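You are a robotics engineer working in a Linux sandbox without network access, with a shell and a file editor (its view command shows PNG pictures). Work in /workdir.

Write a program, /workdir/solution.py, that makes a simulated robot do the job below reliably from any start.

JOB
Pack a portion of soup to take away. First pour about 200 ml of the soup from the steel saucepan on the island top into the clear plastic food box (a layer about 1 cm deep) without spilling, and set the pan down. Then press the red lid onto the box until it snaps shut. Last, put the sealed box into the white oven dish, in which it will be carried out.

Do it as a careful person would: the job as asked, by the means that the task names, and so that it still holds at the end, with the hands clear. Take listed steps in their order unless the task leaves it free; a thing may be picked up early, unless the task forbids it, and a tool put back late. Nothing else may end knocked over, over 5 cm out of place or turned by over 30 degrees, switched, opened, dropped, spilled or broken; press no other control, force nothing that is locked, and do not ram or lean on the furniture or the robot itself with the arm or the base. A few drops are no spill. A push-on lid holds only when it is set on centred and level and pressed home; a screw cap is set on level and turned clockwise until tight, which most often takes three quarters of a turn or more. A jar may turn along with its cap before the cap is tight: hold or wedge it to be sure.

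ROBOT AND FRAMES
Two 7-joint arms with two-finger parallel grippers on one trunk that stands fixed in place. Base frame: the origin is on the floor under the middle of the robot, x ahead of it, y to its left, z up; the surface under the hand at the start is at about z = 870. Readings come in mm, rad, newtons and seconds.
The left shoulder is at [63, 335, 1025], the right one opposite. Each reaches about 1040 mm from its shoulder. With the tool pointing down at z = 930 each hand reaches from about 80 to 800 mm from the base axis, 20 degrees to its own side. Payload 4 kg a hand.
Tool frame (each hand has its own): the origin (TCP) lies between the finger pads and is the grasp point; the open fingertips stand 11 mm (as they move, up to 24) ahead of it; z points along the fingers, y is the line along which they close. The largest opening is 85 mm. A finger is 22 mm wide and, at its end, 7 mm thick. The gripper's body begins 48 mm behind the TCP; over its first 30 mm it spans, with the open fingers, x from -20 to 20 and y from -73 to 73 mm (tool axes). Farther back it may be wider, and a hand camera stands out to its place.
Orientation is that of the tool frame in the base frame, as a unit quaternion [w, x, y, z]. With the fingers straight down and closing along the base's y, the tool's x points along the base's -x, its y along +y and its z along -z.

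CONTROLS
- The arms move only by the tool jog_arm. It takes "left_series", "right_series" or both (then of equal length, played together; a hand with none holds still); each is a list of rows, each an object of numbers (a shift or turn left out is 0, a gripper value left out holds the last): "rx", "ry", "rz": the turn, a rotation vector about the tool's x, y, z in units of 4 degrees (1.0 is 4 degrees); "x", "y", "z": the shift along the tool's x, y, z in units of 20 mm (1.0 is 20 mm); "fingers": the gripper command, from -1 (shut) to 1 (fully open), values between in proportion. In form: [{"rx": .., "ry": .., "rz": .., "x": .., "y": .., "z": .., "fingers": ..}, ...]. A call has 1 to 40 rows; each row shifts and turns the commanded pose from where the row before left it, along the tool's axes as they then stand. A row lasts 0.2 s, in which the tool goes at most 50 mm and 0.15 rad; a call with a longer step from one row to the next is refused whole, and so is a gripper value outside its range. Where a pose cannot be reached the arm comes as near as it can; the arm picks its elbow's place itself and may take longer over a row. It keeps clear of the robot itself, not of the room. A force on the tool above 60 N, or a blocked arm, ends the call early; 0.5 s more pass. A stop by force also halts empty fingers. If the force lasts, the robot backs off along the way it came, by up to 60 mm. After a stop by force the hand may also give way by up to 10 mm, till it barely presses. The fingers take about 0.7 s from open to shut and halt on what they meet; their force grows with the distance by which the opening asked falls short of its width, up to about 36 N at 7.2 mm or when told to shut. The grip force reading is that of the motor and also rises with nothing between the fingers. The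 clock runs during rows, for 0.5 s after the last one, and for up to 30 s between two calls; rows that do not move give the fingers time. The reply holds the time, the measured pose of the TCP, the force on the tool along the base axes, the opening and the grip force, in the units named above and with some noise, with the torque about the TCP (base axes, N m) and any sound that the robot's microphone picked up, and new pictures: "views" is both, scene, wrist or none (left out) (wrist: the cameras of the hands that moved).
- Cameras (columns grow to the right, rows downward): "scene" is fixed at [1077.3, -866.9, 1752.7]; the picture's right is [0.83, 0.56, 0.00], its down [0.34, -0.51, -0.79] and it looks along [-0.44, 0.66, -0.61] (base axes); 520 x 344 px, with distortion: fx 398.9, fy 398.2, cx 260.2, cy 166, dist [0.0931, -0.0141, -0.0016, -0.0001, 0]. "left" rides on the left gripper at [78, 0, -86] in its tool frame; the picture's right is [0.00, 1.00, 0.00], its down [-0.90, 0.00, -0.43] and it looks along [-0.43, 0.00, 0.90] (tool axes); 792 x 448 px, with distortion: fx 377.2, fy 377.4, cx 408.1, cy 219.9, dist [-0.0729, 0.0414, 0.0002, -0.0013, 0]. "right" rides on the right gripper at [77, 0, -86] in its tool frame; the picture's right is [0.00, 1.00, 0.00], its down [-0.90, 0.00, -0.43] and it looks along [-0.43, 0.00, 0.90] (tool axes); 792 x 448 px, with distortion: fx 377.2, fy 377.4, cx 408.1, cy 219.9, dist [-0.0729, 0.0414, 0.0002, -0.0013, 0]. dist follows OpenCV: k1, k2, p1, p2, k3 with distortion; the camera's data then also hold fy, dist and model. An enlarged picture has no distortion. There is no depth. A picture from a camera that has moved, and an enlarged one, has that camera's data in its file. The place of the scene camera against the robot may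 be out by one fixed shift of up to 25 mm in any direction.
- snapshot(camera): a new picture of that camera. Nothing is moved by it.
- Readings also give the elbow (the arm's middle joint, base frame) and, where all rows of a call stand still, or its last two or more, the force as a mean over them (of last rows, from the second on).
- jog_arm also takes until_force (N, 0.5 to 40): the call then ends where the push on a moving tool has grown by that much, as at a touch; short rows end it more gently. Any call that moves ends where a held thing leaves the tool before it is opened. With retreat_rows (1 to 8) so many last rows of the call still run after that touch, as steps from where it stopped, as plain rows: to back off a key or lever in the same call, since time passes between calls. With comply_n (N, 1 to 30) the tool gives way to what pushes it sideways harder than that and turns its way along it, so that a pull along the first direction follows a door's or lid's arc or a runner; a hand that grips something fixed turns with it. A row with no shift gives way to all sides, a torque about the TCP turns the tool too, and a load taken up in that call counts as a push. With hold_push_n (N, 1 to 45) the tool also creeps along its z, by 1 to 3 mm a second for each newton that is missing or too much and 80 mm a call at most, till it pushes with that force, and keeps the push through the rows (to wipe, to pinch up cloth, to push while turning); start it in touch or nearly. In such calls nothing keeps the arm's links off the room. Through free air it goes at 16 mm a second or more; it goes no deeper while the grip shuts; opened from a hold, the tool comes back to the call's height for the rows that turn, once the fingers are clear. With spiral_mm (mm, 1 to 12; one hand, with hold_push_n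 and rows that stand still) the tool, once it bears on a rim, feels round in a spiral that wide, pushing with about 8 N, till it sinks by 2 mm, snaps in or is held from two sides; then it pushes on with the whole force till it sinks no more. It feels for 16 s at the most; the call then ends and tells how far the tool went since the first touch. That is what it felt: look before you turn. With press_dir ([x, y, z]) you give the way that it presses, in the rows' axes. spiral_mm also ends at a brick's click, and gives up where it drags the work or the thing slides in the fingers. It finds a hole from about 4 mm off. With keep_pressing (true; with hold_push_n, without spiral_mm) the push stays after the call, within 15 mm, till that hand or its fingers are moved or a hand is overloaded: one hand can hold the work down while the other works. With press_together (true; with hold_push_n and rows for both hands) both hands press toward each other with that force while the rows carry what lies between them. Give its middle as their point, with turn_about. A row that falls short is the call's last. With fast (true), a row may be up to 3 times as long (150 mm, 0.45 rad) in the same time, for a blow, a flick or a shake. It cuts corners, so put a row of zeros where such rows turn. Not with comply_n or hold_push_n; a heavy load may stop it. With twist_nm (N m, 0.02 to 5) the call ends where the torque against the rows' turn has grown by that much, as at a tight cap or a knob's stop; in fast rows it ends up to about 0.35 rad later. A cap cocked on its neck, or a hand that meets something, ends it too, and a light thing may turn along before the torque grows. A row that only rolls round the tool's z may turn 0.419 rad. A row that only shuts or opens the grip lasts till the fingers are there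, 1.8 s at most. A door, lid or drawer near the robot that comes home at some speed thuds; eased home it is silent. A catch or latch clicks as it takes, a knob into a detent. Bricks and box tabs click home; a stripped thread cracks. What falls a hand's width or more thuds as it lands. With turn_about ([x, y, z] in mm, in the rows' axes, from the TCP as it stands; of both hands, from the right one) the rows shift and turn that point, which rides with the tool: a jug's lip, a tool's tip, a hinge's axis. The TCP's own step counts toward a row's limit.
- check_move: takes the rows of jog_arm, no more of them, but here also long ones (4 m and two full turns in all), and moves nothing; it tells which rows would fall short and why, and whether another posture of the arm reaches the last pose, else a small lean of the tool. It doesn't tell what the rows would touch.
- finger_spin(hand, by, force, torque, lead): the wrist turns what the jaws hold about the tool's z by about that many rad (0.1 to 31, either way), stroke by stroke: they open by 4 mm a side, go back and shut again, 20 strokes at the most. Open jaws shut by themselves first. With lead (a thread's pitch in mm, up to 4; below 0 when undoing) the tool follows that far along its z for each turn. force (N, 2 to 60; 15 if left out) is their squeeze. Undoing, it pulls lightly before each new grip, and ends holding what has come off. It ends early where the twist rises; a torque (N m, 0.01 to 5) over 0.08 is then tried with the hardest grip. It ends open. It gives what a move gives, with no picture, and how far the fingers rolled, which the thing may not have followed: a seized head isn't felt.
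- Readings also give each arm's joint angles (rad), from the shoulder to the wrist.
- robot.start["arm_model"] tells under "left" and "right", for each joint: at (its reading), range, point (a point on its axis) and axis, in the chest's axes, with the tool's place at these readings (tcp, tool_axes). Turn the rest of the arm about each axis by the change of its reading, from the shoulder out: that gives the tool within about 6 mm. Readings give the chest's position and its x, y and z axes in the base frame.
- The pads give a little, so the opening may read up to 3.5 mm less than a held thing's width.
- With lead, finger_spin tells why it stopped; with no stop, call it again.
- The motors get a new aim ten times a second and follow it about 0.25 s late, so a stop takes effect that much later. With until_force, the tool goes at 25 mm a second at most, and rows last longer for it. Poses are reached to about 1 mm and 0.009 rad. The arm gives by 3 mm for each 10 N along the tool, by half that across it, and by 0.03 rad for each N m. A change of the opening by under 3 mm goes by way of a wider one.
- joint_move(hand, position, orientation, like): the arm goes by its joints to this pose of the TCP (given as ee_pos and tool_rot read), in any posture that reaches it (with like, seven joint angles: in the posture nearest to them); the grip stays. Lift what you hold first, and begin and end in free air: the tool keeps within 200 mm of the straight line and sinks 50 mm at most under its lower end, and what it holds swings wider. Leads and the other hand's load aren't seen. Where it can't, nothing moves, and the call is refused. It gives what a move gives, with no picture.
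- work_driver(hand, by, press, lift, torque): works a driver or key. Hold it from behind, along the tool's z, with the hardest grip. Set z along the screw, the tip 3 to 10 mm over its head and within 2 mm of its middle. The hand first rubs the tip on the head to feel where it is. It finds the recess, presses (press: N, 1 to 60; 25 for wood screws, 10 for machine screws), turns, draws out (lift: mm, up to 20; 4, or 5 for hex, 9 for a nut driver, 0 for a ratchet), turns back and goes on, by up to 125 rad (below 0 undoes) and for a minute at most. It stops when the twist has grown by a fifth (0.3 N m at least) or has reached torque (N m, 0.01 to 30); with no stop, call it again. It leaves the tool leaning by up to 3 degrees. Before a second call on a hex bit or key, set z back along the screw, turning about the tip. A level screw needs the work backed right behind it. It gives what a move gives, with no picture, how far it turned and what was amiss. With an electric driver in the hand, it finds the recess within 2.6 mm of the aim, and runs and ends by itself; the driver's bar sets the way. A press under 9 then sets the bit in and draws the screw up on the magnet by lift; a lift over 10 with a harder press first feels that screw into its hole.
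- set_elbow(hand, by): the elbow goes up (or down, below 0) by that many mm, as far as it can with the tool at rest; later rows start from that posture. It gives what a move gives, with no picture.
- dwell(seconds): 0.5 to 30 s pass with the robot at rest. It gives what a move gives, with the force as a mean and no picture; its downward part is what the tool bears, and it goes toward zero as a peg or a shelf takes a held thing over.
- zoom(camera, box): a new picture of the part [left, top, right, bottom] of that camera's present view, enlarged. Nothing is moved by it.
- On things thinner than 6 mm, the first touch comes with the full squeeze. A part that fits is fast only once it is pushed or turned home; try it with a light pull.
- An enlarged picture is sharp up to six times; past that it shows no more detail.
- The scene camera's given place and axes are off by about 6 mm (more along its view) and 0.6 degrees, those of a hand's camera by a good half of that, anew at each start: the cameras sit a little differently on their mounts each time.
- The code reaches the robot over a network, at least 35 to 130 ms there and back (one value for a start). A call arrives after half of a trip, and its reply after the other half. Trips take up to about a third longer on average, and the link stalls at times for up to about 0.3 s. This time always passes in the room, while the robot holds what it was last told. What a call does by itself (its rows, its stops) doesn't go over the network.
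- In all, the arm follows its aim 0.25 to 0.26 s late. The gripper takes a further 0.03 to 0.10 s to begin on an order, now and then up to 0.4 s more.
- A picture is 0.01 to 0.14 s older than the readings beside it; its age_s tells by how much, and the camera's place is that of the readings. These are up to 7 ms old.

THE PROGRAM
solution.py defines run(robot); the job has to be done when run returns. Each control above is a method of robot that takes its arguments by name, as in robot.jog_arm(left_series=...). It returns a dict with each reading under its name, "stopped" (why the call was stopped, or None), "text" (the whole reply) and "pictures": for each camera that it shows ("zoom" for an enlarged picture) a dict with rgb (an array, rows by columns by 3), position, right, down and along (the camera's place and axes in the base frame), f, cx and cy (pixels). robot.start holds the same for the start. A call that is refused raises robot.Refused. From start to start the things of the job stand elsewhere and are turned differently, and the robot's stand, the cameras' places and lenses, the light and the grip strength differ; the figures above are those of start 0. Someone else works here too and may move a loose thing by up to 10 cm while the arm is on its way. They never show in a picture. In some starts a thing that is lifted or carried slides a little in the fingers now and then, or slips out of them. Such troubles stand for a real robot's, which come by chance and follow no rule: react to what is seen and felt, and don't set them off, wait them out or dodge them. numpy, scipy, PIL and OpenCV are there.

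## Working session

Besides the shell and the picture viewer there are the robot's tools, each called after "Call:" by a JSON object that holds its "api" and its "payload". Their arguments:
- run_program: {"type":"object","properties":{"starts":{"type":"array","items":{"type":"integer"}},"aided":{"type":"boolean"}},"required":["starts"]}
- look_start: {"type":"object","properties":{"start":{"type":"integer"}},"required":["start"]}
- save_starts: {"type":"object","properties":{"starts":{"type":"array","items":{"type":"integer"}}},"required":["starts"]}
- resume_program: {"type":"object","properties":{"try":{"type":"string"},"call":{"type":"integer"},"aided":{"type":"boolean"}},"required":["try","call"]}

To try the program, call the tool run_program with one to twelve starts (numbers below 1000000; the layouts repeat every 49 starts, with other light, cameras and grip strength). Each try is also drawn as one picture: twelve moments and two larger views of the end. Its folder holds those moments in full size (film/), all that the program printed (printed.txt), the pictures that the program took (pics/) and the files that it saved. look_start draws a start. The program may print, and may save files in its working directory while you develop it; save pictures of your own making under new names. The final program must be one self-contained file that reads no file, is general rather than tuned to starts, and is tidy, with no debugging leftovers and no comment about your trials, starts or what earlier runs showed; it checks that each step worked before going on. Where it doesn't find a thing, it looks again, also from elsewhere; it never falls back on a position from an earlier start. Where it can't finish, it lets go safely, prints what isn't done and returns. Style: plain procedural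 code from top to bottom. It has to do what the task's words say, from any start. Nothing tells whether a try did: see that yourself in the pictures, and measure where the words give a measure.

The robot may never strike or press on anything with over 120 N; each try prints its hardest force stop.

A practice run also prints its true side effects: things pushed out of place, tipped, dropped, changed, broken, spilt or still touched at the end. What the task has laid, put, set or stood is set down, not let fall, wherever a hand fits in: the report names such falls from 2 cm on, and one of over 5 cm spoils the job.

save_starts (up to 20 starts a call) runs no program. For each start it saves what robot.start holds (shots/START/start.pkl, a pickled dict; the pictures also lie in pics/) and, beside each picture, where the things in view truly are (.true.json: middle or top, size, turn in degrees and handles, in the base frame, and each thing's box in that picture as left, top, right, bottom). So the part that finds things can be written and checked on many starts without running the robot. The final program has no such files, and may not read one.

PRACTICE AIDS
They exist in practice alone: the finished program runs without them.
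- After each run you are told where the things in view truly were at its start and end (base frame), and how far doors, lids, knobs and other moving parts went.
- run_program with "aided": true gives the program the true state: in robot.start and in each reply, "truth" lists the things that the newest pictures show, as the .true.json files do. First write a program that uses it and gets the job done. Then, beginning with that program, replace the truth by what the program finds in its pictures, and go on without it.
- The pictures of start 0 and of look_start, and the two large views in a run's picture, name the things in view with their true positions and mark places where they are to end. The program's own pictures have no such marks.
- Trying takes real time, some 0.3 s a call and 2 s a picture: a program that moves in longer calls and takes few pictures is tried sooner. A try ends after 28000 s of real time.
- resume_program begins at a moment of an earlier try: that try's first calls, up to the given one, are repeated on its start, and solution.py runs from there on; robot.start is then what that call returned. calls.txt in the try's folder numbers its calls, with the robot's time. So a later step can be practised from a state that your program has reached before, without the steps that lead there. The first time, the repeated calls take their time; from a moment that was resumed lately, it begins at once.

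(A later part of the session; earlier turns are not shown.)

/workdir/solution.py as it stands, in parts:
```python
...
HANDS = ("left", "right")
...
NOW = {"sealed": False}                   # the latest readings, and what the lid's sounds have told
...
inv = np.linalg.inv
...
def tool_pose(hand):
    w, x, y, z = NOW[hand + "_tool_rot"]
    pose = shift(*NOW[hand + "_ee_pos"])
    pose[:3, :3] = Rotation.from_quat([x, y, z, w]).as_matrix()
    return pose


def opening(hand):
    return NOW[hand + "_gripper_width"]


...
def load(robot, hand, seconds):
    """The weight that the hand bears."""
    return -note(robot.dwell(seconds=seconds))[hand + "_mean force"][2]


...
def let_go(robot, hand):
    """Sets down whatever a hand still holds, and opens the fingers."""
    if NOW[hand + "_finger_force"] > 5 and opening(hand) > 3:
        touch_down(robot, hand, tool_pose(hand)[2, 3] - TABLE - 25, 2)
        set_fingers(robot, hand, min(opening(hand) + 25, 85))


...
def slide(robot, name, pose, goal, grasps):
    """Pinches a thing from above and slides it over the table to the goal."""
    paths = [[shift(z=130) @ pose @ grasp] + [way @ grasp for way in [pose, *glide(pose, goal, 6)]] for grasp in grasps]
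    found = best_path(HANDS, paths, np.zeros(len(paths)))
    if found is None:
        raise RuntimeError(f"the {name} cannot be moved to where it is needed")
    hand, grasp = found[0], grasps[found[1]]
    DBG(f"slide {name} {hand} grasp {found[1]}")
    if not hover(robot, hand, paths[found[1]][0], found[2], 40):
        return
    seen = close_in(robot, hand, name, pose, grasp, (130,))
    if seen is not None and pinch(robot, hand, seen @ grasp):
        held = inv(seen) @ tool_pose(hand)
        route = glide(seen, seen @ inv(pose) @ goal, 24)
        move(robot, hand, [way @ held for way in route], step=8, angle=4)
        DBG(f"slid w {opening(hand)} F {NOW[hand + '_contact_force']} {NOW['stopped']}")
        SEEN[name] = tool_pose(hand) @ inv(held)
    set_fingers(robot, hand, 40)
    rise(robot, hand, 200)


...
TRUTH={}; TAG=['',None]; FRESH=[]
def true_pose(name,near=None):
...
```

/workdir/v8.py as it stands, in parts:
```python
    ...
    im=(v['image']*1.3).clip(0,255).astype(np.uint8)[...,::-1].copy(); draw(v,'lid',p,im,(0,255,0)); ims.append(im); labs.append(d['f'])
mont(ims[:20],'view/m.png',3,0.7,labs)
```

Call:
{"api": "run_program", "payload": {"starts": [21,4,12,16,6,3], "aided": true}}

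```text
start 21: the program ran to its end; ended at 195 s after 71 calls; force stops 0; side effects: saucepan tipped; spilled 36 ml or g; something was spilt; picture: runs/040_start21/film.png
truly, at the start (base frame, mm): saucepan middle [570.0, -653.0, 919.0], turned -154.0 degrees; food box middle [741.0, -214.0, 900.0], turned -180.0 degrees; oven dish middle [726.0, 125.0, 900.0], turned 83.0 degrees; lid middle [440.0, 270.0, 883.0], turned 180.0 degrees
truly, at the end (base frame, mm): saucepan middle [567.0, -343.0, 1022.0], turned -93.0 degrees; food box middle [566.0, -271.0, 900.0], turned -180.0 degrees; oven dish middle [726.0, 125.0, 900.0], turned 83.0 degrees
70. ]
59s     cand dish s 0.38 q 0.07 [833.4 667.8 870. ]
66s   view left az 0 station (80, 400) cost 0.00
66s     cand dish s 0.69 q 0.27 [728.4 129.  870. ]
66s     cand dish s 0.59 q 0.14 [727.2 105.1 870. ]
66s     cand dish s 0.40 q 0.04 [680.4 110.9 870. ]
66s found dish [728.4 129.  870. ] 83 #9 err [ 4.3 -1.9  0. ] rot [0.  0.  0.1]
66s draw box [-170.    0.]
66s slide box right grasp 3
97s     measured box q 0.33
97s   measure box #10 err [-5.2 -1.1  0. ] rot [0.  0.  0.3]
106s pinch at -10.0
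112s slid w 8.1 F [1.0, 0.1, 2.4] None
122s   view right az 0 station (80, 400) cost 0.00
122s     cand box s 0.88 q 0.34 [ 561.6 -211.5  870. ]
122s     cand box s 0.49 q 0.07 [475.3  28.3 870. ]
122s     cand box s 0.42 q 0.19 [678.6  31.3 870. ]
122s found box [ 561.6 -211.5  870. ] 0 #11 err [-1.4  4.5  0. ] rot [0.  0.  0.2]
127s   view right az 0 station (80, 400) cost 0.00
127s     cand pan s 0.85 q 0.47 [ 647.3 -611.6  870. ]
127s found pan [ 647.3 -611.6  870. ] 28 #12 err [ 4.6  3.3 -0.5] rot [0.  0.  1.6]
127s plan right heading 88 pan yaw 28 [-0.7  0.6  0.4  1.3 -0.9  1.4  1.7]
140s   view left az 0 station (45, 460) cost 0.00
141s     measured pan q 0.40
141s   measure pan #13 err [ 1.4  4.1 -0.5] rot [0.  0.  1.3]
143s     measured pan q 0.40
143s   measure pan #14 err [ 1.8  3.  -0.5] rot [0.  0.  0.8]
147s pan touched at -3.5
148s     held pan q 0.35
148s    hold pan change [-0.1 -0.2 -3.3] [-0. -0. -0.] #15 err [ 2.1  3.7 -3.8] rot [-0.  -0.   0.8]
153s     held pan q 0.30
153s    hold pan change [-13.8   1.5 -29.1] [0.  7.8 0.3] #16 err [3.7 1.5 1.3] rot [-0.2 -2.1 -0.1]
155s     held pan q 0.33
155s    hold pan change [ 0.2 -0.4 -1.2] [ 0.   0.3 -0.2] #17 err [ 3.9  1.4 -0.1] rot [ 0.1 -1.5 -0.6]
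167s     held pan q 0.40
167s    hold pan change [-1.3 -0.8 -6.1] [-0.   1.6 -0.5] #18 err [ 1.4  1.4 -5.6] rot [-0.4  0.2 -0.5]
167s     measured box q 0.31
167s   measure box #19 err [3.3 0.1 0. ] rot [0.  0.  0.7]
179s     held pan q 0.42
179s    hold pan change [-2.2 -1.2 -7.6] [0.  2.  0.4] #20 err [ 0.6  1.1 -6.2] rot [0.1 0.6 0.3]
180s     held pan q 0.44
180s    hold pan change [0.5 0.1 1.5] [ 0.  -0.4  0.2] #21 err [ 1.6  1.  -4.8] rot [-0.  -0.2  0.3]
184s     held pan q 0.27
184s    hold pan change [ -5.9   1.  -22. ] [0.  5.9 0.1] #22 err [ 0.8  3.5 24.2] rot [-0.7 -6.9  1. ]
184s    tilt 33.0 poured 0.30
Not done: pouring the soup, sealing the box, putting the box into the dish (the pan slipped out of the hand).
cpu 51.582640432000005

start 4: the program ran to its end; ended at 2240 s after 1359 calls; force stops 0; side effects: none; picture: runs/040_start4/film.png
truly, at the start (base frame, mm): saucepan middle [612.0, -237.0, 919.0], turned 94.0 degrees; food box middle [351.0, -111.0, 900.0], turned -100.0 degrees; oven dish middle [821.0, 216.0, 900.0], turned 65.0 degrees; lid middle [340.0, 270.0, 883.0], turned 180.0 degrees
truly, at the end (base frame, mm): saucepan middle [595.0, -256.0, 919.0], turned 136.0 degrees; food box middle [826.0, 209.0, 906.0], turned -116.0 degrees; oven dish middle [821.0, 216.0, 900.0], turned 65.0 degrees
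 -5.9 -0.3] rot [ 0.3  0.1 -3.6]
2137s clamped 20.2
2142s     held lid q 0.55
2142s    hold lid change [  1.2   1.1 -12.9] [10.9  0.1 -0.6] #568 err [4.3 4.2 2.3] rot [10.6  0.3 -0.2]
2142s box weight 3.85 w 19.6 [-0.39, -0.02, 0.02] sag [10.9  0.1 -0.6]
2147s hand on rim
2151s released F [0.2, 0.0, -0.2] None
2159s   view right az 0 station (80, 400) cost 0.00
2159s     cand lid s 0.63 q 0.57 [394.4   0.2 871.9]
2159s     cand lid s 0.63 q 0.56 [351.1  -0.1 874.5]
2159s     cand lid s 0.90 q 0.82 [365.8  -8.1 919.9]
2159s found lid [365.8  -8.1 919.9] -0 #569 err [ 1.9  5.9 -0.6] rot [-0.9 -1.4 -1.2]
2169s   view left az 0 station (80, 400) cost 0.00
2169s     cand dish s 0.84 q 0.48 [823.1 212.6 870. ]
2169s     cand dish s 0.46 q 0.04 [838.7 191.9 870. ]
2169s     cand dish s 0.36 q 0.02 [756.7 228.3 870. ]
2169s found dish [823.1 212.6 870. ] 65 #570 err [-2.2 -3.3  0. ] rot [0.  0.  0.3]
2169s pack plan left goal [ 0. -2.] -0 [-0.5  0.2 -0.4  2.1 -1.1  1.3  0.7]
2178s     measured lid q 0.82
2178s   measure lid #571 err [ 1.6 -5.3  1.2] rot [-0.3  0.2 -0.4]
2180s     measured lid q 0.77
2180s   measure lid #572 err [-0.1 -6.   1.1] rot [-0.  -0.2  0.4]
2188s clamped 20.1
2193s     held lid q 0.75
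2193s    hold lid change [ 3.5 -2.   1. ] [ 0.5 -0.5  1.1] #573 err [1.8 0.7 2.5] rot [ 0.5 -0.6  1.5]
2193s box weight 3.71 w 20.1 [0.36, 0.03, 0.03] sag [ 0.5 -0.5  1.1]
2202s     held lid q 0.70
2202s    hold lid change [ 0.6 -1.6 -1.4] [0.7 0.4 0.1] #574 err [ 1.9 -1.1  1.2] rot [0.6 0.8 1.5]
2202s carried True None w 20.1
2214s box touched at 0.8 stopped in row 40 (left hand): the force on the tool changed by as much as was asked; the commanded pose now lies on the row's line, as far along as the tool got
2216s hand on rim
2221s released F [2.2, -1.8, 3.1] None
2230s   view left az 0 station (80, 400) cost 0.00
2230s     cand lid s 0.63 q 0.60 [846.8 223.5 879.5]
2230s     cand lid s 0.62 q 0.58 [828.1 185.8 883.2]
2230s     cand lid s 0.58 q 0.39 [838.6 208.2 884.1]
2230s     cand lid s 0.89 q 0.86 [828.6 206.  926.1]
2230s found lid [828.6 206.  926.1] 64 #575 err [-1.6 -3.6 -0.4] rot [-0.7  0.2  0.1]
2234s   view left az 0 station (80, 400) cost 0.00
2234s     cand dish s 0.85 q 0.57 [823. 213. 870.]
2234s     cand dish s 0.55 q 0.32 [841.8 253.9 870. ]
2234s     cand dish s 0.49 q 0.33 [801.5 165.9 870. ]
2234s found dish [823. 213. 870.] 65 #576 err [-1.9 -3.1  0. ] rot [0.  0.  0.4]
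2234s in dish [-4.  -8.  56.1] [-0.7  0.2 -1.3]
cpu 213.002031556

start 12: the program ran to its end; ended at 445 s after 196 calls; force stops 0; side effects: spilled 6 ml or g; something was spilt; picture: runs/040_start12/film.png
truly, at the start (base frame, mm): saucepan middle [493.0, -374.0, 919.0], turned -109.0 degrees; food box middle [498.0, 86.0, 900.0], turned 102.0 degrees; oven dish middle [866.0, -76.0, 900.0], turned -154.0 degrees; lid middle [390.0, 320.0, 883.0], turned 180.0 degrees
truly, at the end (base frame, mm): saucepan middle [427.0, -193.0, 919.0], turned 126.0 degrees; food box middle [874.0, -82.0, 906.0], turned -155.0 degrees; oven dish middle [866.0, -76.0, 900.0], turned -154.0 degrees
-77.9 870. ] 26 #46 err [ 0.7 -2.4  0. ] rot [ 0.   0.  -0.4]
328s arrange box [0. 0.] twist 60
328s slide lid left grasp 0
342s     measured lid q 0.83
342s   measure lid #47 err [-0.  -0.7  0.3] rot [-0.   0.5  0.1]
349s pinch at -1.9
356s slid w 12.1 F [-1.4, -0.2, 3.7] None
363s   view left az 0 station (80, 400) cost 0.00
363s     cand lid s 0.62 q 0.61 [536.   87.7 876.3]
363s     cand lid s 0.60 q 0.58 [495.1 100.3 876.3]
363s     cand lid s 0.46 q 0.55 [529.6  89.1 882. ]
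363s     cand lid s 0.87 q 0.84 [507.   97.9 922.2]
363s found lid [507.   97.9 922.2] 163 #48 err [ 0.3 -0.8 -0.3] rot [ 0.1  0.3 -0.2]
374s   view right az 0 station (65, 400) cost 0.15
374s     cand dish s 0.85 q 0.31 [867.6 -77.9 870. ]
374s     cand dish s 0.66 q 0.15 [844.5 -89.  870. ]
374s     cand dish s 0.51 q 0.10 [ 810.6 -105.3  870. ]
374s found dish [867.6 -77.9 870. ] 26 #49 err [ 0.6 -2.5  0. ] rot [ 0.   0.  -0.5]
374s pack plan left goal [-0. -2.] 0 [-0.6  0.8 -0.7  1.2 -0.6  1.6  0.4]
385s     measured lid q 0.85
385s   measure lid #50 err [-1.  -2.9 -1.6] rot [-0.4 -0.2 -0.1]
387s     measured lid q 0.76
387s   measure lid #51 err [-2.6 -3.8 -1.3] rot [-0.1 -0.4  0.7]
395s clamped 20.2
400s     held lid q 0.71
400s    hold lid change [-0.9 -1.3 -1.3] [ 0.9 -0.9  0.7] #52 err [-3.7  1.2  0.7] rot [ 1.2 -0.9  0.3]
400s box weight 3.83 w 20.2 [0.32, -0.08, 0.01] sag [ 0.9 -0.9  0.7]
407s     held lid q 0.77
407s    hold lid change [ 0.8 -1.2 -1.1] [0.4 0.2 0.6] #53 err [-3.4 -0.6  0.1] rot [0.5 0.3 1.2]
407s carried True None w 20.2
418s box touched at 1.4 stopped in row 40 (left hand): the force on the tool changed by as much as was asked; the commanded pose now lies on the row's line, as far along as the tool got
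421s hand on rim
425s released F [1.1, -3.4, 2.5] None
435s   view right az 0 station (65, 400) cost 0.15
435s     cand lid s 0.61 q 0.57 [917.7 -66.1 883.1]
435s     cand lid s 0.61 q 0.55 [878.1 -84.1 884. ]
435s     cand lid s 0.59 q 0.48 [906.2 -76.3 898.4]
435s     cand lid s 0.88 q 0.82 [876.3 -81.5 925.1]
435s found lid [876.3 -81.5 925.1] 25 #54 err [ 2.8 -1.8 -3.4] rot [-0.2  0.3 -0.4]
439s   view right az 0 station (65, 400) cost 0.15
439s     cand dish s 0.85 q 0.37 [867.3 -77.3 870. ]
439s     cand dish s 0.71 q 0.21 [844.6 -88.2 870. ]
439s     cand dish s 0.51 q 0.25 [931.  -46.9 870. ]
439s found dish [867.3 -77.3 870. ] 26 #55 err [ 0.6 -1.8  0. ] rot [ 0.   0.  -0.3]
439s in dish [ 6.3 -7.6 55.1] [-0.2  0.3 -1.1]
cpu 54.489062116999996

start 16: the program ran to its end; ended at 51 s after 17 calls; force stops 0; side effects: none; picture: runs/040_start16/film.png
truly, at the start (base frame, mm): saucepan middle [611.0, 226.0, 919.0], turned -156.0 degrees; food box middle [346.0, 353.0, 900.0], turned -52.0 degrees; oven dish middle [535.0, 901.0, 900.0], turned 22.0 degrees; lid middle [120.0, 502.0, 883.0], turned -135.0 degrees
truly, at the end (base frame, mm): saucepan middle [611.0, 226.0, 919.0], turned -156.0 degrees; food box middle [346.0, 353.0, 900.0], turned -52.0 degrees; oven dish middle [535.0, 901.0, 900.0], turned 22.0 degrees; lid middle [120.0, 502.0, 883.0], turned -135.0 degrees
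23s   view left az 0 station (80, 400) cost 0.00
23s     cand box s 0.90 q 0.53 [350.  354.3 870. ]
23s     cand box s 0.73 q 0.22 [348.2 340.7 870. ]
23s     cand box s 0.71 q 0.27 [336.2 356.  870. ]
23s found box [350.  354.3 870. ] 128 #2 err [-1.5 -4.   0. ] rot [0.  0.  0.4]
34s   view left az 0 station (80, 400) cost 0.00
34s     cand pan s 0.90 q 0.35 [691.2 261.9 870. ]
34s found pan [691.2 261.9 870. ] 25 #4 err [ 4.9  0.1 -0.5] rot [0. 0. 1.]
34s plan left heading 85 pan yaw 25 [ 0.8  0.3  0.3  1.7  0.6  0.8 -1.3]
42s refused right it found no way there; nothing moved
Not done: pouring the soup, sealing the box, putting the box into the dish (the box cannot be watched while pouring).
cpu 7.866723065999999

start 6: the program ran to its end; ended at 394 s after 174 calls; force stops 0; side effects: none; picture: runs/040_start6/film.png
truly, at the start (base frame, mm): saucepan middle [505.0, -433.0, 919.0], turned 26.0 degrees; food box middle [496.0, 39.0, 900.0], turned -23.0 degrees; oven dish middle [849.0, 142.0, 900.0], turned -6.0 degrees; lid middle [390.0, 270.0, 883.0], turned 180.0 degrees
truly, at the end (base frame, mm): saucepan middle [415.0, -398.0, 919.0], turned 101.0 degrees; food box middle [884.0, 144.0, 906.0], turned 84.0 degrees; oven dish middle [849.0, 142.0, 900.0], turned -6.0 degrees
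#40 err [  2.8 -15.8   0. ] rot [ 0.   0.  -0.6]
266s     held lid q 0.80
266s    hold lid change [ 6.9 -8.2 -4. ] [ 2.9 -0.5 -0.1] #41 err [ 2.4 -8.5  1.5] rot [ 7.1  4.2 -0. ]
274s lid height 53.4 tcp 959.8
296s press from 959.0
299s HEARD snap
300s pressed to 957.4 F [-4.1, 4.1, 16.2]
306s   view left az 0 station (80, 400) cost 0.00
306s     cand lid s 0.63 q 0.60 [511.9  42.4 877.8]
306s     cand lid s 0.62 q 0.57 [472.5  59.  878.5]
306s     cand lid s 0.45 q 0.54 [506.2  44.6 883.8]
306s     cand lid s 0.89 q 0.84 [484.7  54.2 923.3]
306s found lid [484.7  54.2 923.3] 157 #42 err [ 2.4 -2.5  2.8] rot [-0.6  0.  -0.2]
320s   view left az 0 station (65, 400) cost 0.15
320s     cand dish s 0.73 q 0.43 [845.2 144.4 870. ]
320s     cand dish s 0.71 q 0.43 [845.2 144.4 870. ]
320s     cand dish s 0.61 q 0.31 [819.8 146.8 870. ]
320s found dish [845.2 144.4 870. ] 175 #44 err [ 4. -2.  0.] rot [0.  0.  0.6]
320s pack plan left goal [-30.  -0.] -90 [-0.5  0.9 -0.7  1.1 -0.5  1.6  0.3]
327s     measured lid q 0.85
327s   measure lid #45 err [-3.6  1.8 -0.2] rot [-0.2 -0.3  0.7]
330s     measured lid q 0.75
330s   measure lid #46 err [-4.2  1.2 -0.7] rot [-0.1 -0.3  0.9]
338s clamped 20.6
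342s     held lid q 0.74
342s    hold lid change [ 2.7 -0.1  0.3] [-0.6 -0.2  0.4] #47 err [-3.5  1.8  0.1] rot [-0.3 -0.4 -0. ]
342s box weight 3.68 w 20.6 [0.3, -0.09, 0.01] sag [-0.6 -0.2  0.4]
354s     held lid q 0.70
354s    hold lid change [ 0.3 -0.8 -0.7] [-0.   0.2  0.3] #48 err [-2.2  1.6 -0.9] rot [0.2 0.5 1.1]
354s carried True None w 20.6
365s box touched at -2.2 stopped in row 2 (left hand): the force on the tool changed by as much as was asked; the commanded pose now lies on the row's line, as far along as the tool got
369s hand on rim
374s released F [2.7, -0.5, 2.3] None
384s   view left az 0 station (65, 400) cost 0.15
384s     cand lid s 0.61 q 0.46 [913.  124.4 879. ]
384s     cand lid s 0.61 q 0.53 [914.  153.8 883.4]
384s     cand lid s 0.60 q 0.56 [908.8 164.  879.5]
384s     cand lid s 0.89 q 0.87 [882.5 146.  928.3]
384s found lid [882.5 146.  928.3] 84 #49 err [1.8 1.7 1.8] rot [ 0.3 -0.3  0.3]
388s   view left az 0 station (65, 400) cost 0.15
388s     cand dish s 0.88 q 0.50 [845.5 144.4 870. ]
388s     cand dish s 0.76 q 0.38 [820.3 146.8 870. ]
388s     cand dish s 0.56 q 0.36 [941.8 135.2 870. ]
388s found dish [845.5 144.4 870. ] 175 #50 err [ 3.7 -2.   0. ] rot [0.  0.  0.5]
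388s in dish [-36.7  -5.1  58.3] [ -0.   -0.4 -90.2]
cpu 47.778447995

start 3: the program ran to its end; ended at 372 s after 185 calls; force stops 0; side effects: none; picture: runs/040_start3/film.png
truly, at the start (base frame, mm): saucepan middle [490.0, -285.0, 919.0], turned 90.0 degrees; food box middle [520.0, 41.0, 900.0], turned -71.0 degrees; oven dish middle [984.0, 112.0, 900.0], turned 162.0 degrees; lid middle [440.0, 270.0, 883.0], turned 180.0 degrees
truly, at the end (base frame, mm): saucepan middle [490.0, -286.0, 919.0], turned 93.0 degrees; food box middle [1015.0, 104.0, 906.0], turned 71.0 degrees; oven dish middle [976.0, 114.0, 900.0], turned 162.0 degrees
82.4 115.1 870. ] 162 #49 err [ 2.5 -2.5  0. ] rot [ 0.   0.  -0.3]
274s arrange box [0. 0.] twist 60
274s slide lid left grasp 0
281s     measured lid q 0.79
281s   measure lid #50 err [ 2.2 -2.2  3.6] rot [-0.8  0.9  0.2]
288s pinch at -3.9
295s slid w 12.0 F [-1.0, 0.6, 2.8] None
301s   view left az 0 station (80, 400) cost 0.00
301s     cand lid s 0.63 q 0.59 [547.3  24.7 878.8]
301s     cand lid s 0.62 q 0.57 [505.   32.9 879. ]
301s     cand lid s 0.51 q 0.43 [514.1  24.7 893.8]
301s     cand lid s 0.89 q 0.83 [517.9  32.7 924.2]
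301s found lid [517.9  32.7 924.2] 169 #51 err [-0.4 -2.9  3.7] rot [ 0.1 -0.2  0. ]
306s   view left az 0 station (65, 400) cost 0.15
306s     cand dish s 0.84 q 0.38 [983.  115.9 870. ]
306s     cand dish s 0.71 q 0.25 [958.5 123.9 870. ]
306s     cand dish s 0.51 q 0.20 [923.2 135.4 870. ]
306s found dish [983.  115.9 870. ] 162 #52 err [ 2.2 -3.4  0. ] rot [ 0.  0. -0.]
306s pack plan left goal [-30.   0.] -90 [-0.2  0.7 -0.1  1.4 -0.9  1.6  0.6]
314s     measured lid q 0.82
314s   measure lid #53 err [-0.3  2.  -0.1] rot [-0.2  0.8 -0.9]
316s     measured lid q 0.77
316s   measure lid #54 err [-1.2  1.5  0.2] rot [ 0.2 -0.1  0.9]
324s clamped 20.5
329s     held lid q 0.76
329s    hold lid change [ 3.1 -0.8 -0.4] [-0.1  0.2  0.8] #55 err [ 1.2  0.9 -0.3] rot [-0.2 -0.   0.9]
329s box weight 3.76 w 20.5 [0.29, -0.07, 0.03] sag [-0.1  0.2  0.8]
338s     held lid q 0.70
338s    hold lid change [ 0.7 -0.  -0.3] [ 0.5  0.2 -0.1] #56 err [1.8 2.  0.2] rot [0.6 0.2 1.2]
338s carried True None w 19.9
349s box touched at 0.3 stopped in row 40 (left hand): the force on the tool changed by as much as was asked; the commanded pose now lies on the row's line, as far along as the tool got
356s released F [5.7, -1.9, 6.8] None
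363s   view left az 0 station (65, 400) cost 0.15
363s     cand lid s 0.60 q 0.55 [1046.5  123.8  882.2]
363s     cand lid s 0.58 q 0.43 [1042.5   84.1  878.1]
363s     cand lid s 0.58 q 0.54 [1031.5   80.   881.1]
363s     cand lid s 0.88 q 0.85 [1015.5  107.6  930.7]
363s found lid [1015.5  107.6  930.7] 71 #57 err [3.5 0.7 4.2] rot [ 0.8 -0.3 -0. ]
367s   view left az 0 station (65, 400) cost 0.15
367s     cand dish s 0.88 q 0.36 [979.4 116.3 870. ]
367s     cand dish s 0.74 q 0.29 [951.3 125.6 870. ]
367s     cand dish s 0.48 q 0.17 [1028.6  139.   870. ]
367s found dish [979.4 116.3 870. ] 161 #58 err [-2.5 -3.2  0. ] rot [ 0.   0.  -0.5]
367s in dish [-37.   -3.2  60.7] [  0.4  -0.8 -90.5]
cpu 47.724747754
```

```bash
cd /workdir; cat runs/040_start21/printed.txt | cut -c1-170 | head -40; tail -15 runs/040_start21/calls.txt | cut -c1-250
```

```text
19s   view right az 0 station (80, 400) cost 0.00
19s     cand box s 0.89 q 0.34 [ 740.5 -210.2  870. ]
19s     cand box s 0.58 q 0.23 [ 731.3 -197.7  870. ]
19s     cand box s 0.52 q 0.09 [734.7  52.2 870. ]
19s found box [ 740.5 -210.2  870. ] 0 #2 err [-0.5  3.8  0. ] rot [0.  0.  0.4]
30s   view right az 0 station (80, 400) cost 0.00
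30s     cand pan s 0.86 q 0.41 [ 647.7 -611.5  870. ]
30s found pan [ 647.7 -611.5  870. ] 28 #4 err [ 5.   3.2 -0.5] rot [0.  0.  1.5]
43s   view left az 0 station (80, 400) cost 0.00
43s     cand lid s 0.90 q 0.83 [444.1 273.5 873.3]
43s     cand lid s 0.56 q 0.52 [439.8 255.2 919.3]
43s     cand lid s 0.56 q 0.52 [439.8 292.7 919.7]
43s found lid [444.1 273.5 873.3] 0 #6 err [ 3.5  3.5 -1.4] rot [0.  1.4 0.2]
59s   view left az 0 station (65, 400) cost 0.15
59s     cand dish s 0.72 q 0.08 [795.5 649.9 870. ]
59s     cand dish s 0.38 q 0.05 [852.  650.4 870. ]
59s     cand dish s 0.38 q 0.07 [833.4 667.8 870. ]
66s   view left az 0 station (80, 400) cost 0.00
66s     cand dish s 0.69 q 0.27 [728.4 129.  870. ]
66s     cand dish s 0.59 q 0.14 [727.2 105.1 870. ]
66s     cand dish s 0.40 q 0.04 [680.4 110.9 870. ]
66s found dish [728.4 129.  870. ] 83 #9 err [ 4.3 -1.9  0. ] rot [0.  0.  0.1]
66s draw box [-170.    0.]
66s slide box right grasp 3
97s     measured box q 0.33
97s   measure box #10 err [-5.2 -1.1  0. ] rot [0.  0.  0.3]
106s pinch at -10.0
112s slid w 8.1 F [1.0, 0.1, 2.4] None
122s   view right az 0 station (80, 400) cost 0.00
122s     cand box s 0.88 q 0.34 [ 561.6 -211.5  870. ]
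122s     cand box s 0.49 q 0.07 [475.3  28.3 870. ]
122s     cand box s 0.42 q 0.19 [678.6  31.3 870. ]
122s found box [ 561.6 -211.5  870. ] 0 #11 err [-1.4  4.5  0. ] rot [0.  0.  0.2]
127s   view right az 0 station (80, 400) cost 0.00
127s     cand pan s 0.85 q 0.47 [ 647.3 -611.6  870. ]
127s found pan [ 647.3 -611.6  870. ] 28 #12 err [ 4.6  3.3 -0.5] rot [0.  0.  1.6]
127s plan right heading 88 pan yaw 28 [-0.7  0.6  0.4  1.3 -0.9  1.4  1.7]
140s   view left az 0 station (45, 460) cost 0.00
141s     measured pan q 0.40
141s   measure pan #13 err [ 1.4  4.1 -0.5] rot [0.  0.  1.3]
57 155.3 s snapshot
58 164.5 s jog_arm
59 167.1 s jog_arm
60 167.2 s snapshot
61 167.6 s zoom
62 177.2 s dwell
63 178.6 s jog_arm
64 178.7 s snapshot
65 180.4 s jog_arm
66 180.5 s snapshot
67 183.7 s jog_arm
68 183.8 s snapshot
69 186.8 s jog_arm
70 190.8 s joint_move
71 195.0 s joint_move
```

View /workdir/runs/040_start21/film.png

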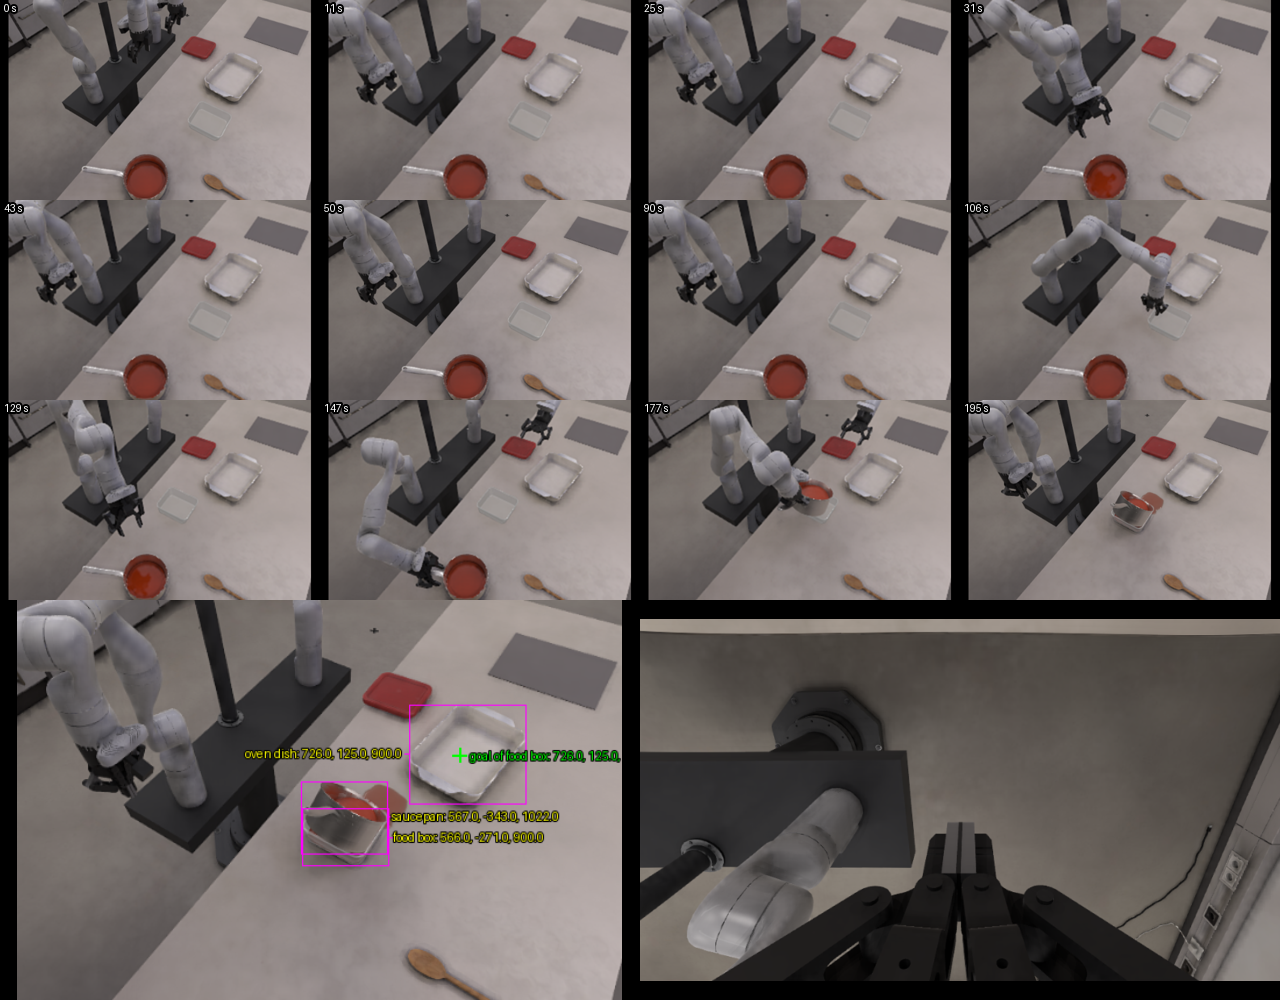

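```bash
cd /workdir; cat > /tmp/s1.py <<'E'
import pickle,sys,numpy as np,cv2
exec(open('solution.py').read())
run=sys.argv[1]; ids=list(map(int,sys.argv[2:]))
ims=[]
for i in ids:
    d=pickle.load(open(f'runs/{run}/log{i:03d}.pkl','rb'))
    NOW.update(d['now']); TRUTH.update(d['truth'])
    h=d['camera']
    if h in HANDS and 'saucepan' in d['seen']:
        t=true_pose('pan'); hold=inv(tool_pose(h))@t
        g=inv(hold)
        print(i,d['tag'],'t',NOW['time'],'w',opening(h),'g',NOW[h+'_finger_force'],'F',NOW[h+'_contact_force'],'T',NOW[h+'_torque'],'tcp in pan',g[:3,3],'pitch',round(np.degrees(np.arctan2(-g[2,2],g[0,2])),1),'pan tilt',round(np.degrees(np.arcsin(-t[2,0])),1))
    im=cv2.resize(d['pic']['rgb'],(528,299)); cv2.putText(im,str(i),(5,20),0,.7,(255,255,0),2); ims.append(im)
while len(ims)%3: ims.append(ims[0]*0)
cv2.imwrite('view/m.png',np.vstack([np.hstack(ims[k:k+3]) for k in range(0,len(ims),3)])[...,::-1])
E
python3 /tmp/s1.py 040_start21 15 16 17 18 20 21 22; ls -la --time-style=full-iso runs/040_*/printed.txt; cat runs/040_start12/printed.txt | cut -c1-170 | grep -v "cand\|held pan\|measured" | head -90
```

```text
15 hold pan t 148.5 w 22.3 g 14.0 F [-0.4, -0.8, 0.4] T [-0.11, 0.32, -0.18] tcp in pan [-115.5    0.4   60.2] pitch 51.5 pan tilt -0.0
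16 hold pan t 153.0 w 20.7 g 22.2 F [-0.1, -0.4, -11.1] T [-0.53, 1.06, -0.04] tcp in pan [-114.6   -0.8   75.2] pitch 41.6 pan tilt 13.3
17 hold pan t 155.2 w 20.7 g 22.9 F [-0.6, -0.4, -11.7] T [-0.54, 1.06, 0.0] tcp in pan [-114.3   -0.2   75.5] pitch 41.9 pan tilt 6.0
18 hold pan t 167.1 w 20.7 g 22.2 F [0.5, -0.6, -12.6] T [-1.05, 0.06, 0.03] tcp in pan [-114.8    0.1   75.8] pitch 42.3 pan tilt 25.0
20 hold pan t 178.6 w 20.7 g 22.4 F [0.5, 0.1, -12.8] T [-1.03, 0.02, -0.05] tcp in pan [-114.9   -0.3   76.7] pitch 42.2 pan tilt 25.7
21 hold pan t 180.4 w 20.7 g 22.2 F [-0.5, 0.1, -12.2] T [-1.07, 0.08, 0.01] tcp in pan [-115.    -0.1   75.9] pitch 41.9 pan tilt 23.6
22 hold pan t 183.7 w 19.9 g 22.6 F [-0.7, -0.6, -11.3] T [-0.49, 0.04, -0.04] tcp in pan [-129.8    0.8  100.8] pitch 28.9 pan tilt 46.1
-rw-r--r-- 1 agent agent  9804 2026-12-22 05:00:36.324832990 +0000 runs/040_start12/printed.txt
-rw-r--r-- 1 agent agent   726 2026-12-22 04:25:53.485022352 +0000 runs/040_start16/printed.txt
-rw-r--r-- 1 agent agent  3403 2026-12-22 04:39:36.214287699 +0000 runs/040_start21/printed.txt
-rw-r--r-- 1 agent agent  9903 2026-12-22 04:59:07.447944601 +0000 runs/040_start3/printed.txt
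-rw-r--r-- 1 agent agent 91149 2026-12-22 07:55:59.756731045 +0000 runs/040_start4/printed.txt
-rw-r--r-- 1 agent agent  8580 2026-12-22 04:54:09.196798008 +0000 runs/040_start6/printed.txt
20s   view left az 0 station (80, 400) cost 0.00
20s found box [497.8  86.3 870. ] 102 #2 err [0.4 0.1 0. ] rot [ 0.   0.  -0.1]
29s   view right az 0 station (80, 400) cost 0.00
29s found pan [ 520.1 -295.8  870. ] 71 #4 err [-0.2 -0.1 -0.5] rot [0.  0.  0.3]
29s twist pan by -120
29s slide pan right grasp 13
37s   measure pan #5 err [ 1.2  0.9 -0.5] rot [0.  0.  1.7]
45s pinch at -9.0
57s slid w 6.3 F [-0.7, 1.0, 3.4] None
73s   view left az 0 station (80, 400) cost 0.00
73s found box [497.6  86.4 870. ] 102 #6 err [0.4 0.4 0. ] rot [ 0.   0.  -0.1]
84s   view right az 0 station (80, 400) cost 0.00
84s found pan [ 520.9 -295.5  870. ] -44 #7 err [ 0.8 -0.5 -0.5] rot [ 0.   0.  -0.7]
84s plan left heading 56 pan yaw -44 [ 0.8  0.5 -0.4  1.5  0.6  0.7 -0.7]
97s refused right it found no way there; nothing moved
102s   view right az -125 station (45, 460) cost 2.01
103s   measure pan #8 err [-1.6  0.5 -0.5] rot [ 0.   0.  -0.8]
105s   measure pan #9 err [-1.7  0.2 -0.5] rot [0.  0.  0.7]
109s pan touched at -3.1
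110s    hold pan change [-0.5 -1.   1.4] [-0.  0. -0.] #10 err [-2.9 -0.1  0.9] rot [-0.   0.   0.7]
115s    hold pan change [-18.9   1.4 -37.6] [-0.  10.2  0.3] #11 err [-3.4 -0.2  1.4] rot [-0.1 -0.5  0.2]
118s    hold pan change [1.2 1.  0.2] [ 0.  -0.   0.2] #12 err [-2.8 -0.6  1.5] rot [-0.1 -0.5  0.1]
131s    hold pan change [ 0.7 -0.2 -2.6] [ 0.   0.7 -0.2] #13 err [-3.5 -2.1  0.1] rot [-1.6 -0.1  0.3]
131s   measure box #14 err [-1.4 -1.6  0. ] rot [ 0.  0. -0.]
142s    hold pan change [ 0.4 -0.4 -2.8] [ 0.   0.7 -0.1] #15 err [-3.1 -1.5 -0.1] rot [-0.1 -0.4 -0.3]
145s    hold pan change [ 0.5  0.3 -1.1] [0.  0.3 0.1] #16 err [-3.7  0.8  0.5] rot [-0.1 -0.3  0.6]
145s    tilt 33.0 poured -0.19
149s    hold pan change [ 0.4  0.4 -1.5] [0.  0.4 0. ] #17 err [-4.   0.7  0.2] rot [-0.4 -0.1  0.6]
149s    tilt 34.5 poured -0.01
151s    hold pan change [ 0.1  0.2 -1.6] [-0.   0.4  0. ] #18 err [-3.8 -0.9  1.3] rot [-0.  -0.7 -0.1]
151s    tilt 36.0 poured 0.24
153s    hold pan change [ 0.6  0.  -1.8] [-0.   0.5  0. ] #19 err [-3.3  0.1  0.2] rot [ 0.6 -0.4 -0. ]
153s    tilt 37.5 poured 0.36
156s    hold pan change [ 0.3 -0.1 -1.8] [ 0.   0.5 -0. ] #20 err [-4.1 -0.1  0.5] rot [-0.4 -0.3  0.5]
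156s    tilt 38.9 poured -0.04
158s    hold pan change [-0.1  0.5 -2.2] [0.  0.6 0.1] #21 err [-4.6 -0.3 -0.1] rot [ 0.1 -0.  -0.2]
158s    tilt 40.4 poured 0.11
160s    hold pan change [-0.   0.1 -1.9] [0.  0.5 0. ] #22 err [-3.9 -0.2  0.5] rot [ 0.  -0.5  0.1]
160s    tilt 41.9 poured 0.76
162s    hold pan change [ 0.3  0.5 -1.6] [0.  0.4 0.1] #23 err [-3.7 -0.3  0.3] rot [ 0.2 -0.2 -0.1]
162s    tilt 42.9 poured 0.88
164s    hold pan change [ 0.4  0.4 -1.8] [0.  0.5 0.1] #24 err [-3.3 -0.   1.5] rot [ 0.  -0.6  0. ]
164s    tilt 43.8 poured 1.29
167s    hold pan change [ 0.8  0.2 -1.8] [0.  0.5 0. ] #25 err [-3.7 -0.1  0.2] rot [-0.1 -0.2  0.1]
167s    tilt 44.2 poured 1.50
169s    hold pan change [ 0.6  0.1 -1.9] [-0.   0.5 -0. ] #26 err [-3.6 -0.1  0.2] rot [-0.1 -0.2  0.1]
169s    tilt 44.5 poured 1.80
171s    hold pan change [ 0.5 -0.  -1.8] [0.  0.5 0. ] #27 err [-3.1 -0.3  1. ] rot [-0.2 -0.5  0.3]
171s    tilt 44.7 poured 1.58
173s    hold pan change [ 0.5  0.  -1.7] [-0.   0.4  0. ] #28 err [-3.1 -0.3  1.1] rot [-0.2 -0.5  0.3]
173s    tilt 44.9 poured 1.71
176s    hold pan change [ 0.5  0.  -2.1] [ 0.   0.5 -0. ] #29 err [-3.7 -0.3 -0. ] rot [ 0.2 -0.1 -0.1]
176s    tilt 45.1 poured 1.90
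178s    hold pan change [ 0.5  0.1 -2. ] [ 0.   0.5 -0. ] #30 err [-3.7 -0.3 -0.3] rot [ 0.2  0.1 -0.1]
178s    tilt 45.3 poured 1.69
180s    hold pan change [ 0.9  0.  -2.2] [-0.   0.6 -0.1] #31 err [-2.8 -0.8  0.4] rot [ 0.  -0.3 -0.1]
180s    tilt 45.5 poured 1.87
182s    hold pan change [ 0.7  0.  -2.1] [-0.   0.5 -0.1] #32 err [-3.7 -1.3 -0.2] rot [ 0.5  0.  -0.5]
182s    tilt 45.7 poured 1.94
184s    hold pan change [ 0.8  0.1 -2.1] [-0.   0.6 -0. ] #33 err [-2.5 -0.4  0.5] rot [-0.1 -0.3  0. ]
184s    tilt 45.9 poured 2.17
188s    hold pan change [ 0.2 -0.6 -3.2] [-0.   0.8 -0.3] #34 err [-3.4 -1.1 -0.9] rot [-0.2 -0.1 -0.3]
196s    hold pan change [ 0.6 -0.8 -2.8] [ 0.   0.7 -0.2] #35 err [-4.  -1.5 -0.5] rot [-0.4 -0.2 -0.1]
196s dosed 2.11
207s    hold pan change [ -7.6   0.6 -22.4] [-0.   6.   0.2] #36 err [-2.9  0.7  1.8] rot [ 0.3 -0.8  0.2]
230s   view left az 0 station (80, 400) cost 0.00
230s found lid [390.6 320.3 876.2] -0 #38 err [0.2 0.3 1.6] rot [ 0.3  1.7 -0.2]
236s   view left az 0 station (80, 400) cost 0.00
236s found box [497.8  86.1 870. ] 102 #39 err [0.1 0.2 0. ] rot [ 0.   0.  -0.1]
236s lid plan left [-0.   0.   0.2  1.8 -0.   1.3  0.2]
244s   measure lid #40 err [-0.5 -0.2 -0. ] rot [-0.3  1.3 -0.8]
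246s   measure lid #41 err [-2.7 -0.  -0.2] rot [-0.5  0.  -0.8]
252s pinch at -0.0
271s   view right az 50 station (45, 460) cost 0.12
271s   measure box #42 err [ 1.2 -3.4  0. ] rot [0.  0.  0.1]
275s     held lid q 0.71
275s    hold lid change [-2.5 -0.2 -1.1] [ 0.5 -1.6 -1.3] #43 err [-2.9  0.3  0.7] rot [ 5.   3.  -1.1]
283s lid height 52.3 tcp 959.3
305s HEARD snap
305s press from 959.0
308s pressed to 958.8 F [-3.1, 2.6, 12.7]
315s   view left az 0 station (80, 400) cost 0.00
315s found lid [505.7  96.  922.3] 103 #44 err [-0.1 -0.7 -0.2] rot [-0.2 -0.9  0.3]
328s   view right az 0 station (65, 400) cost 0.15
328s found dish [867.7 -77.9 870. ] 26 #46 err [ 0.7 -2.4  0. ] rot [ 0.   0.  -0.4]
328s arrange box [0. 0.] twist 60
328s slide lid left grasp 0
342s   measure lid #47 err [-0.  -0.7  0.3] rot [-0.   0.5  0.1]
349s pinch at -1.9
356s slid w 12.1 F [-1.4, -0.2, 3.7] None
```

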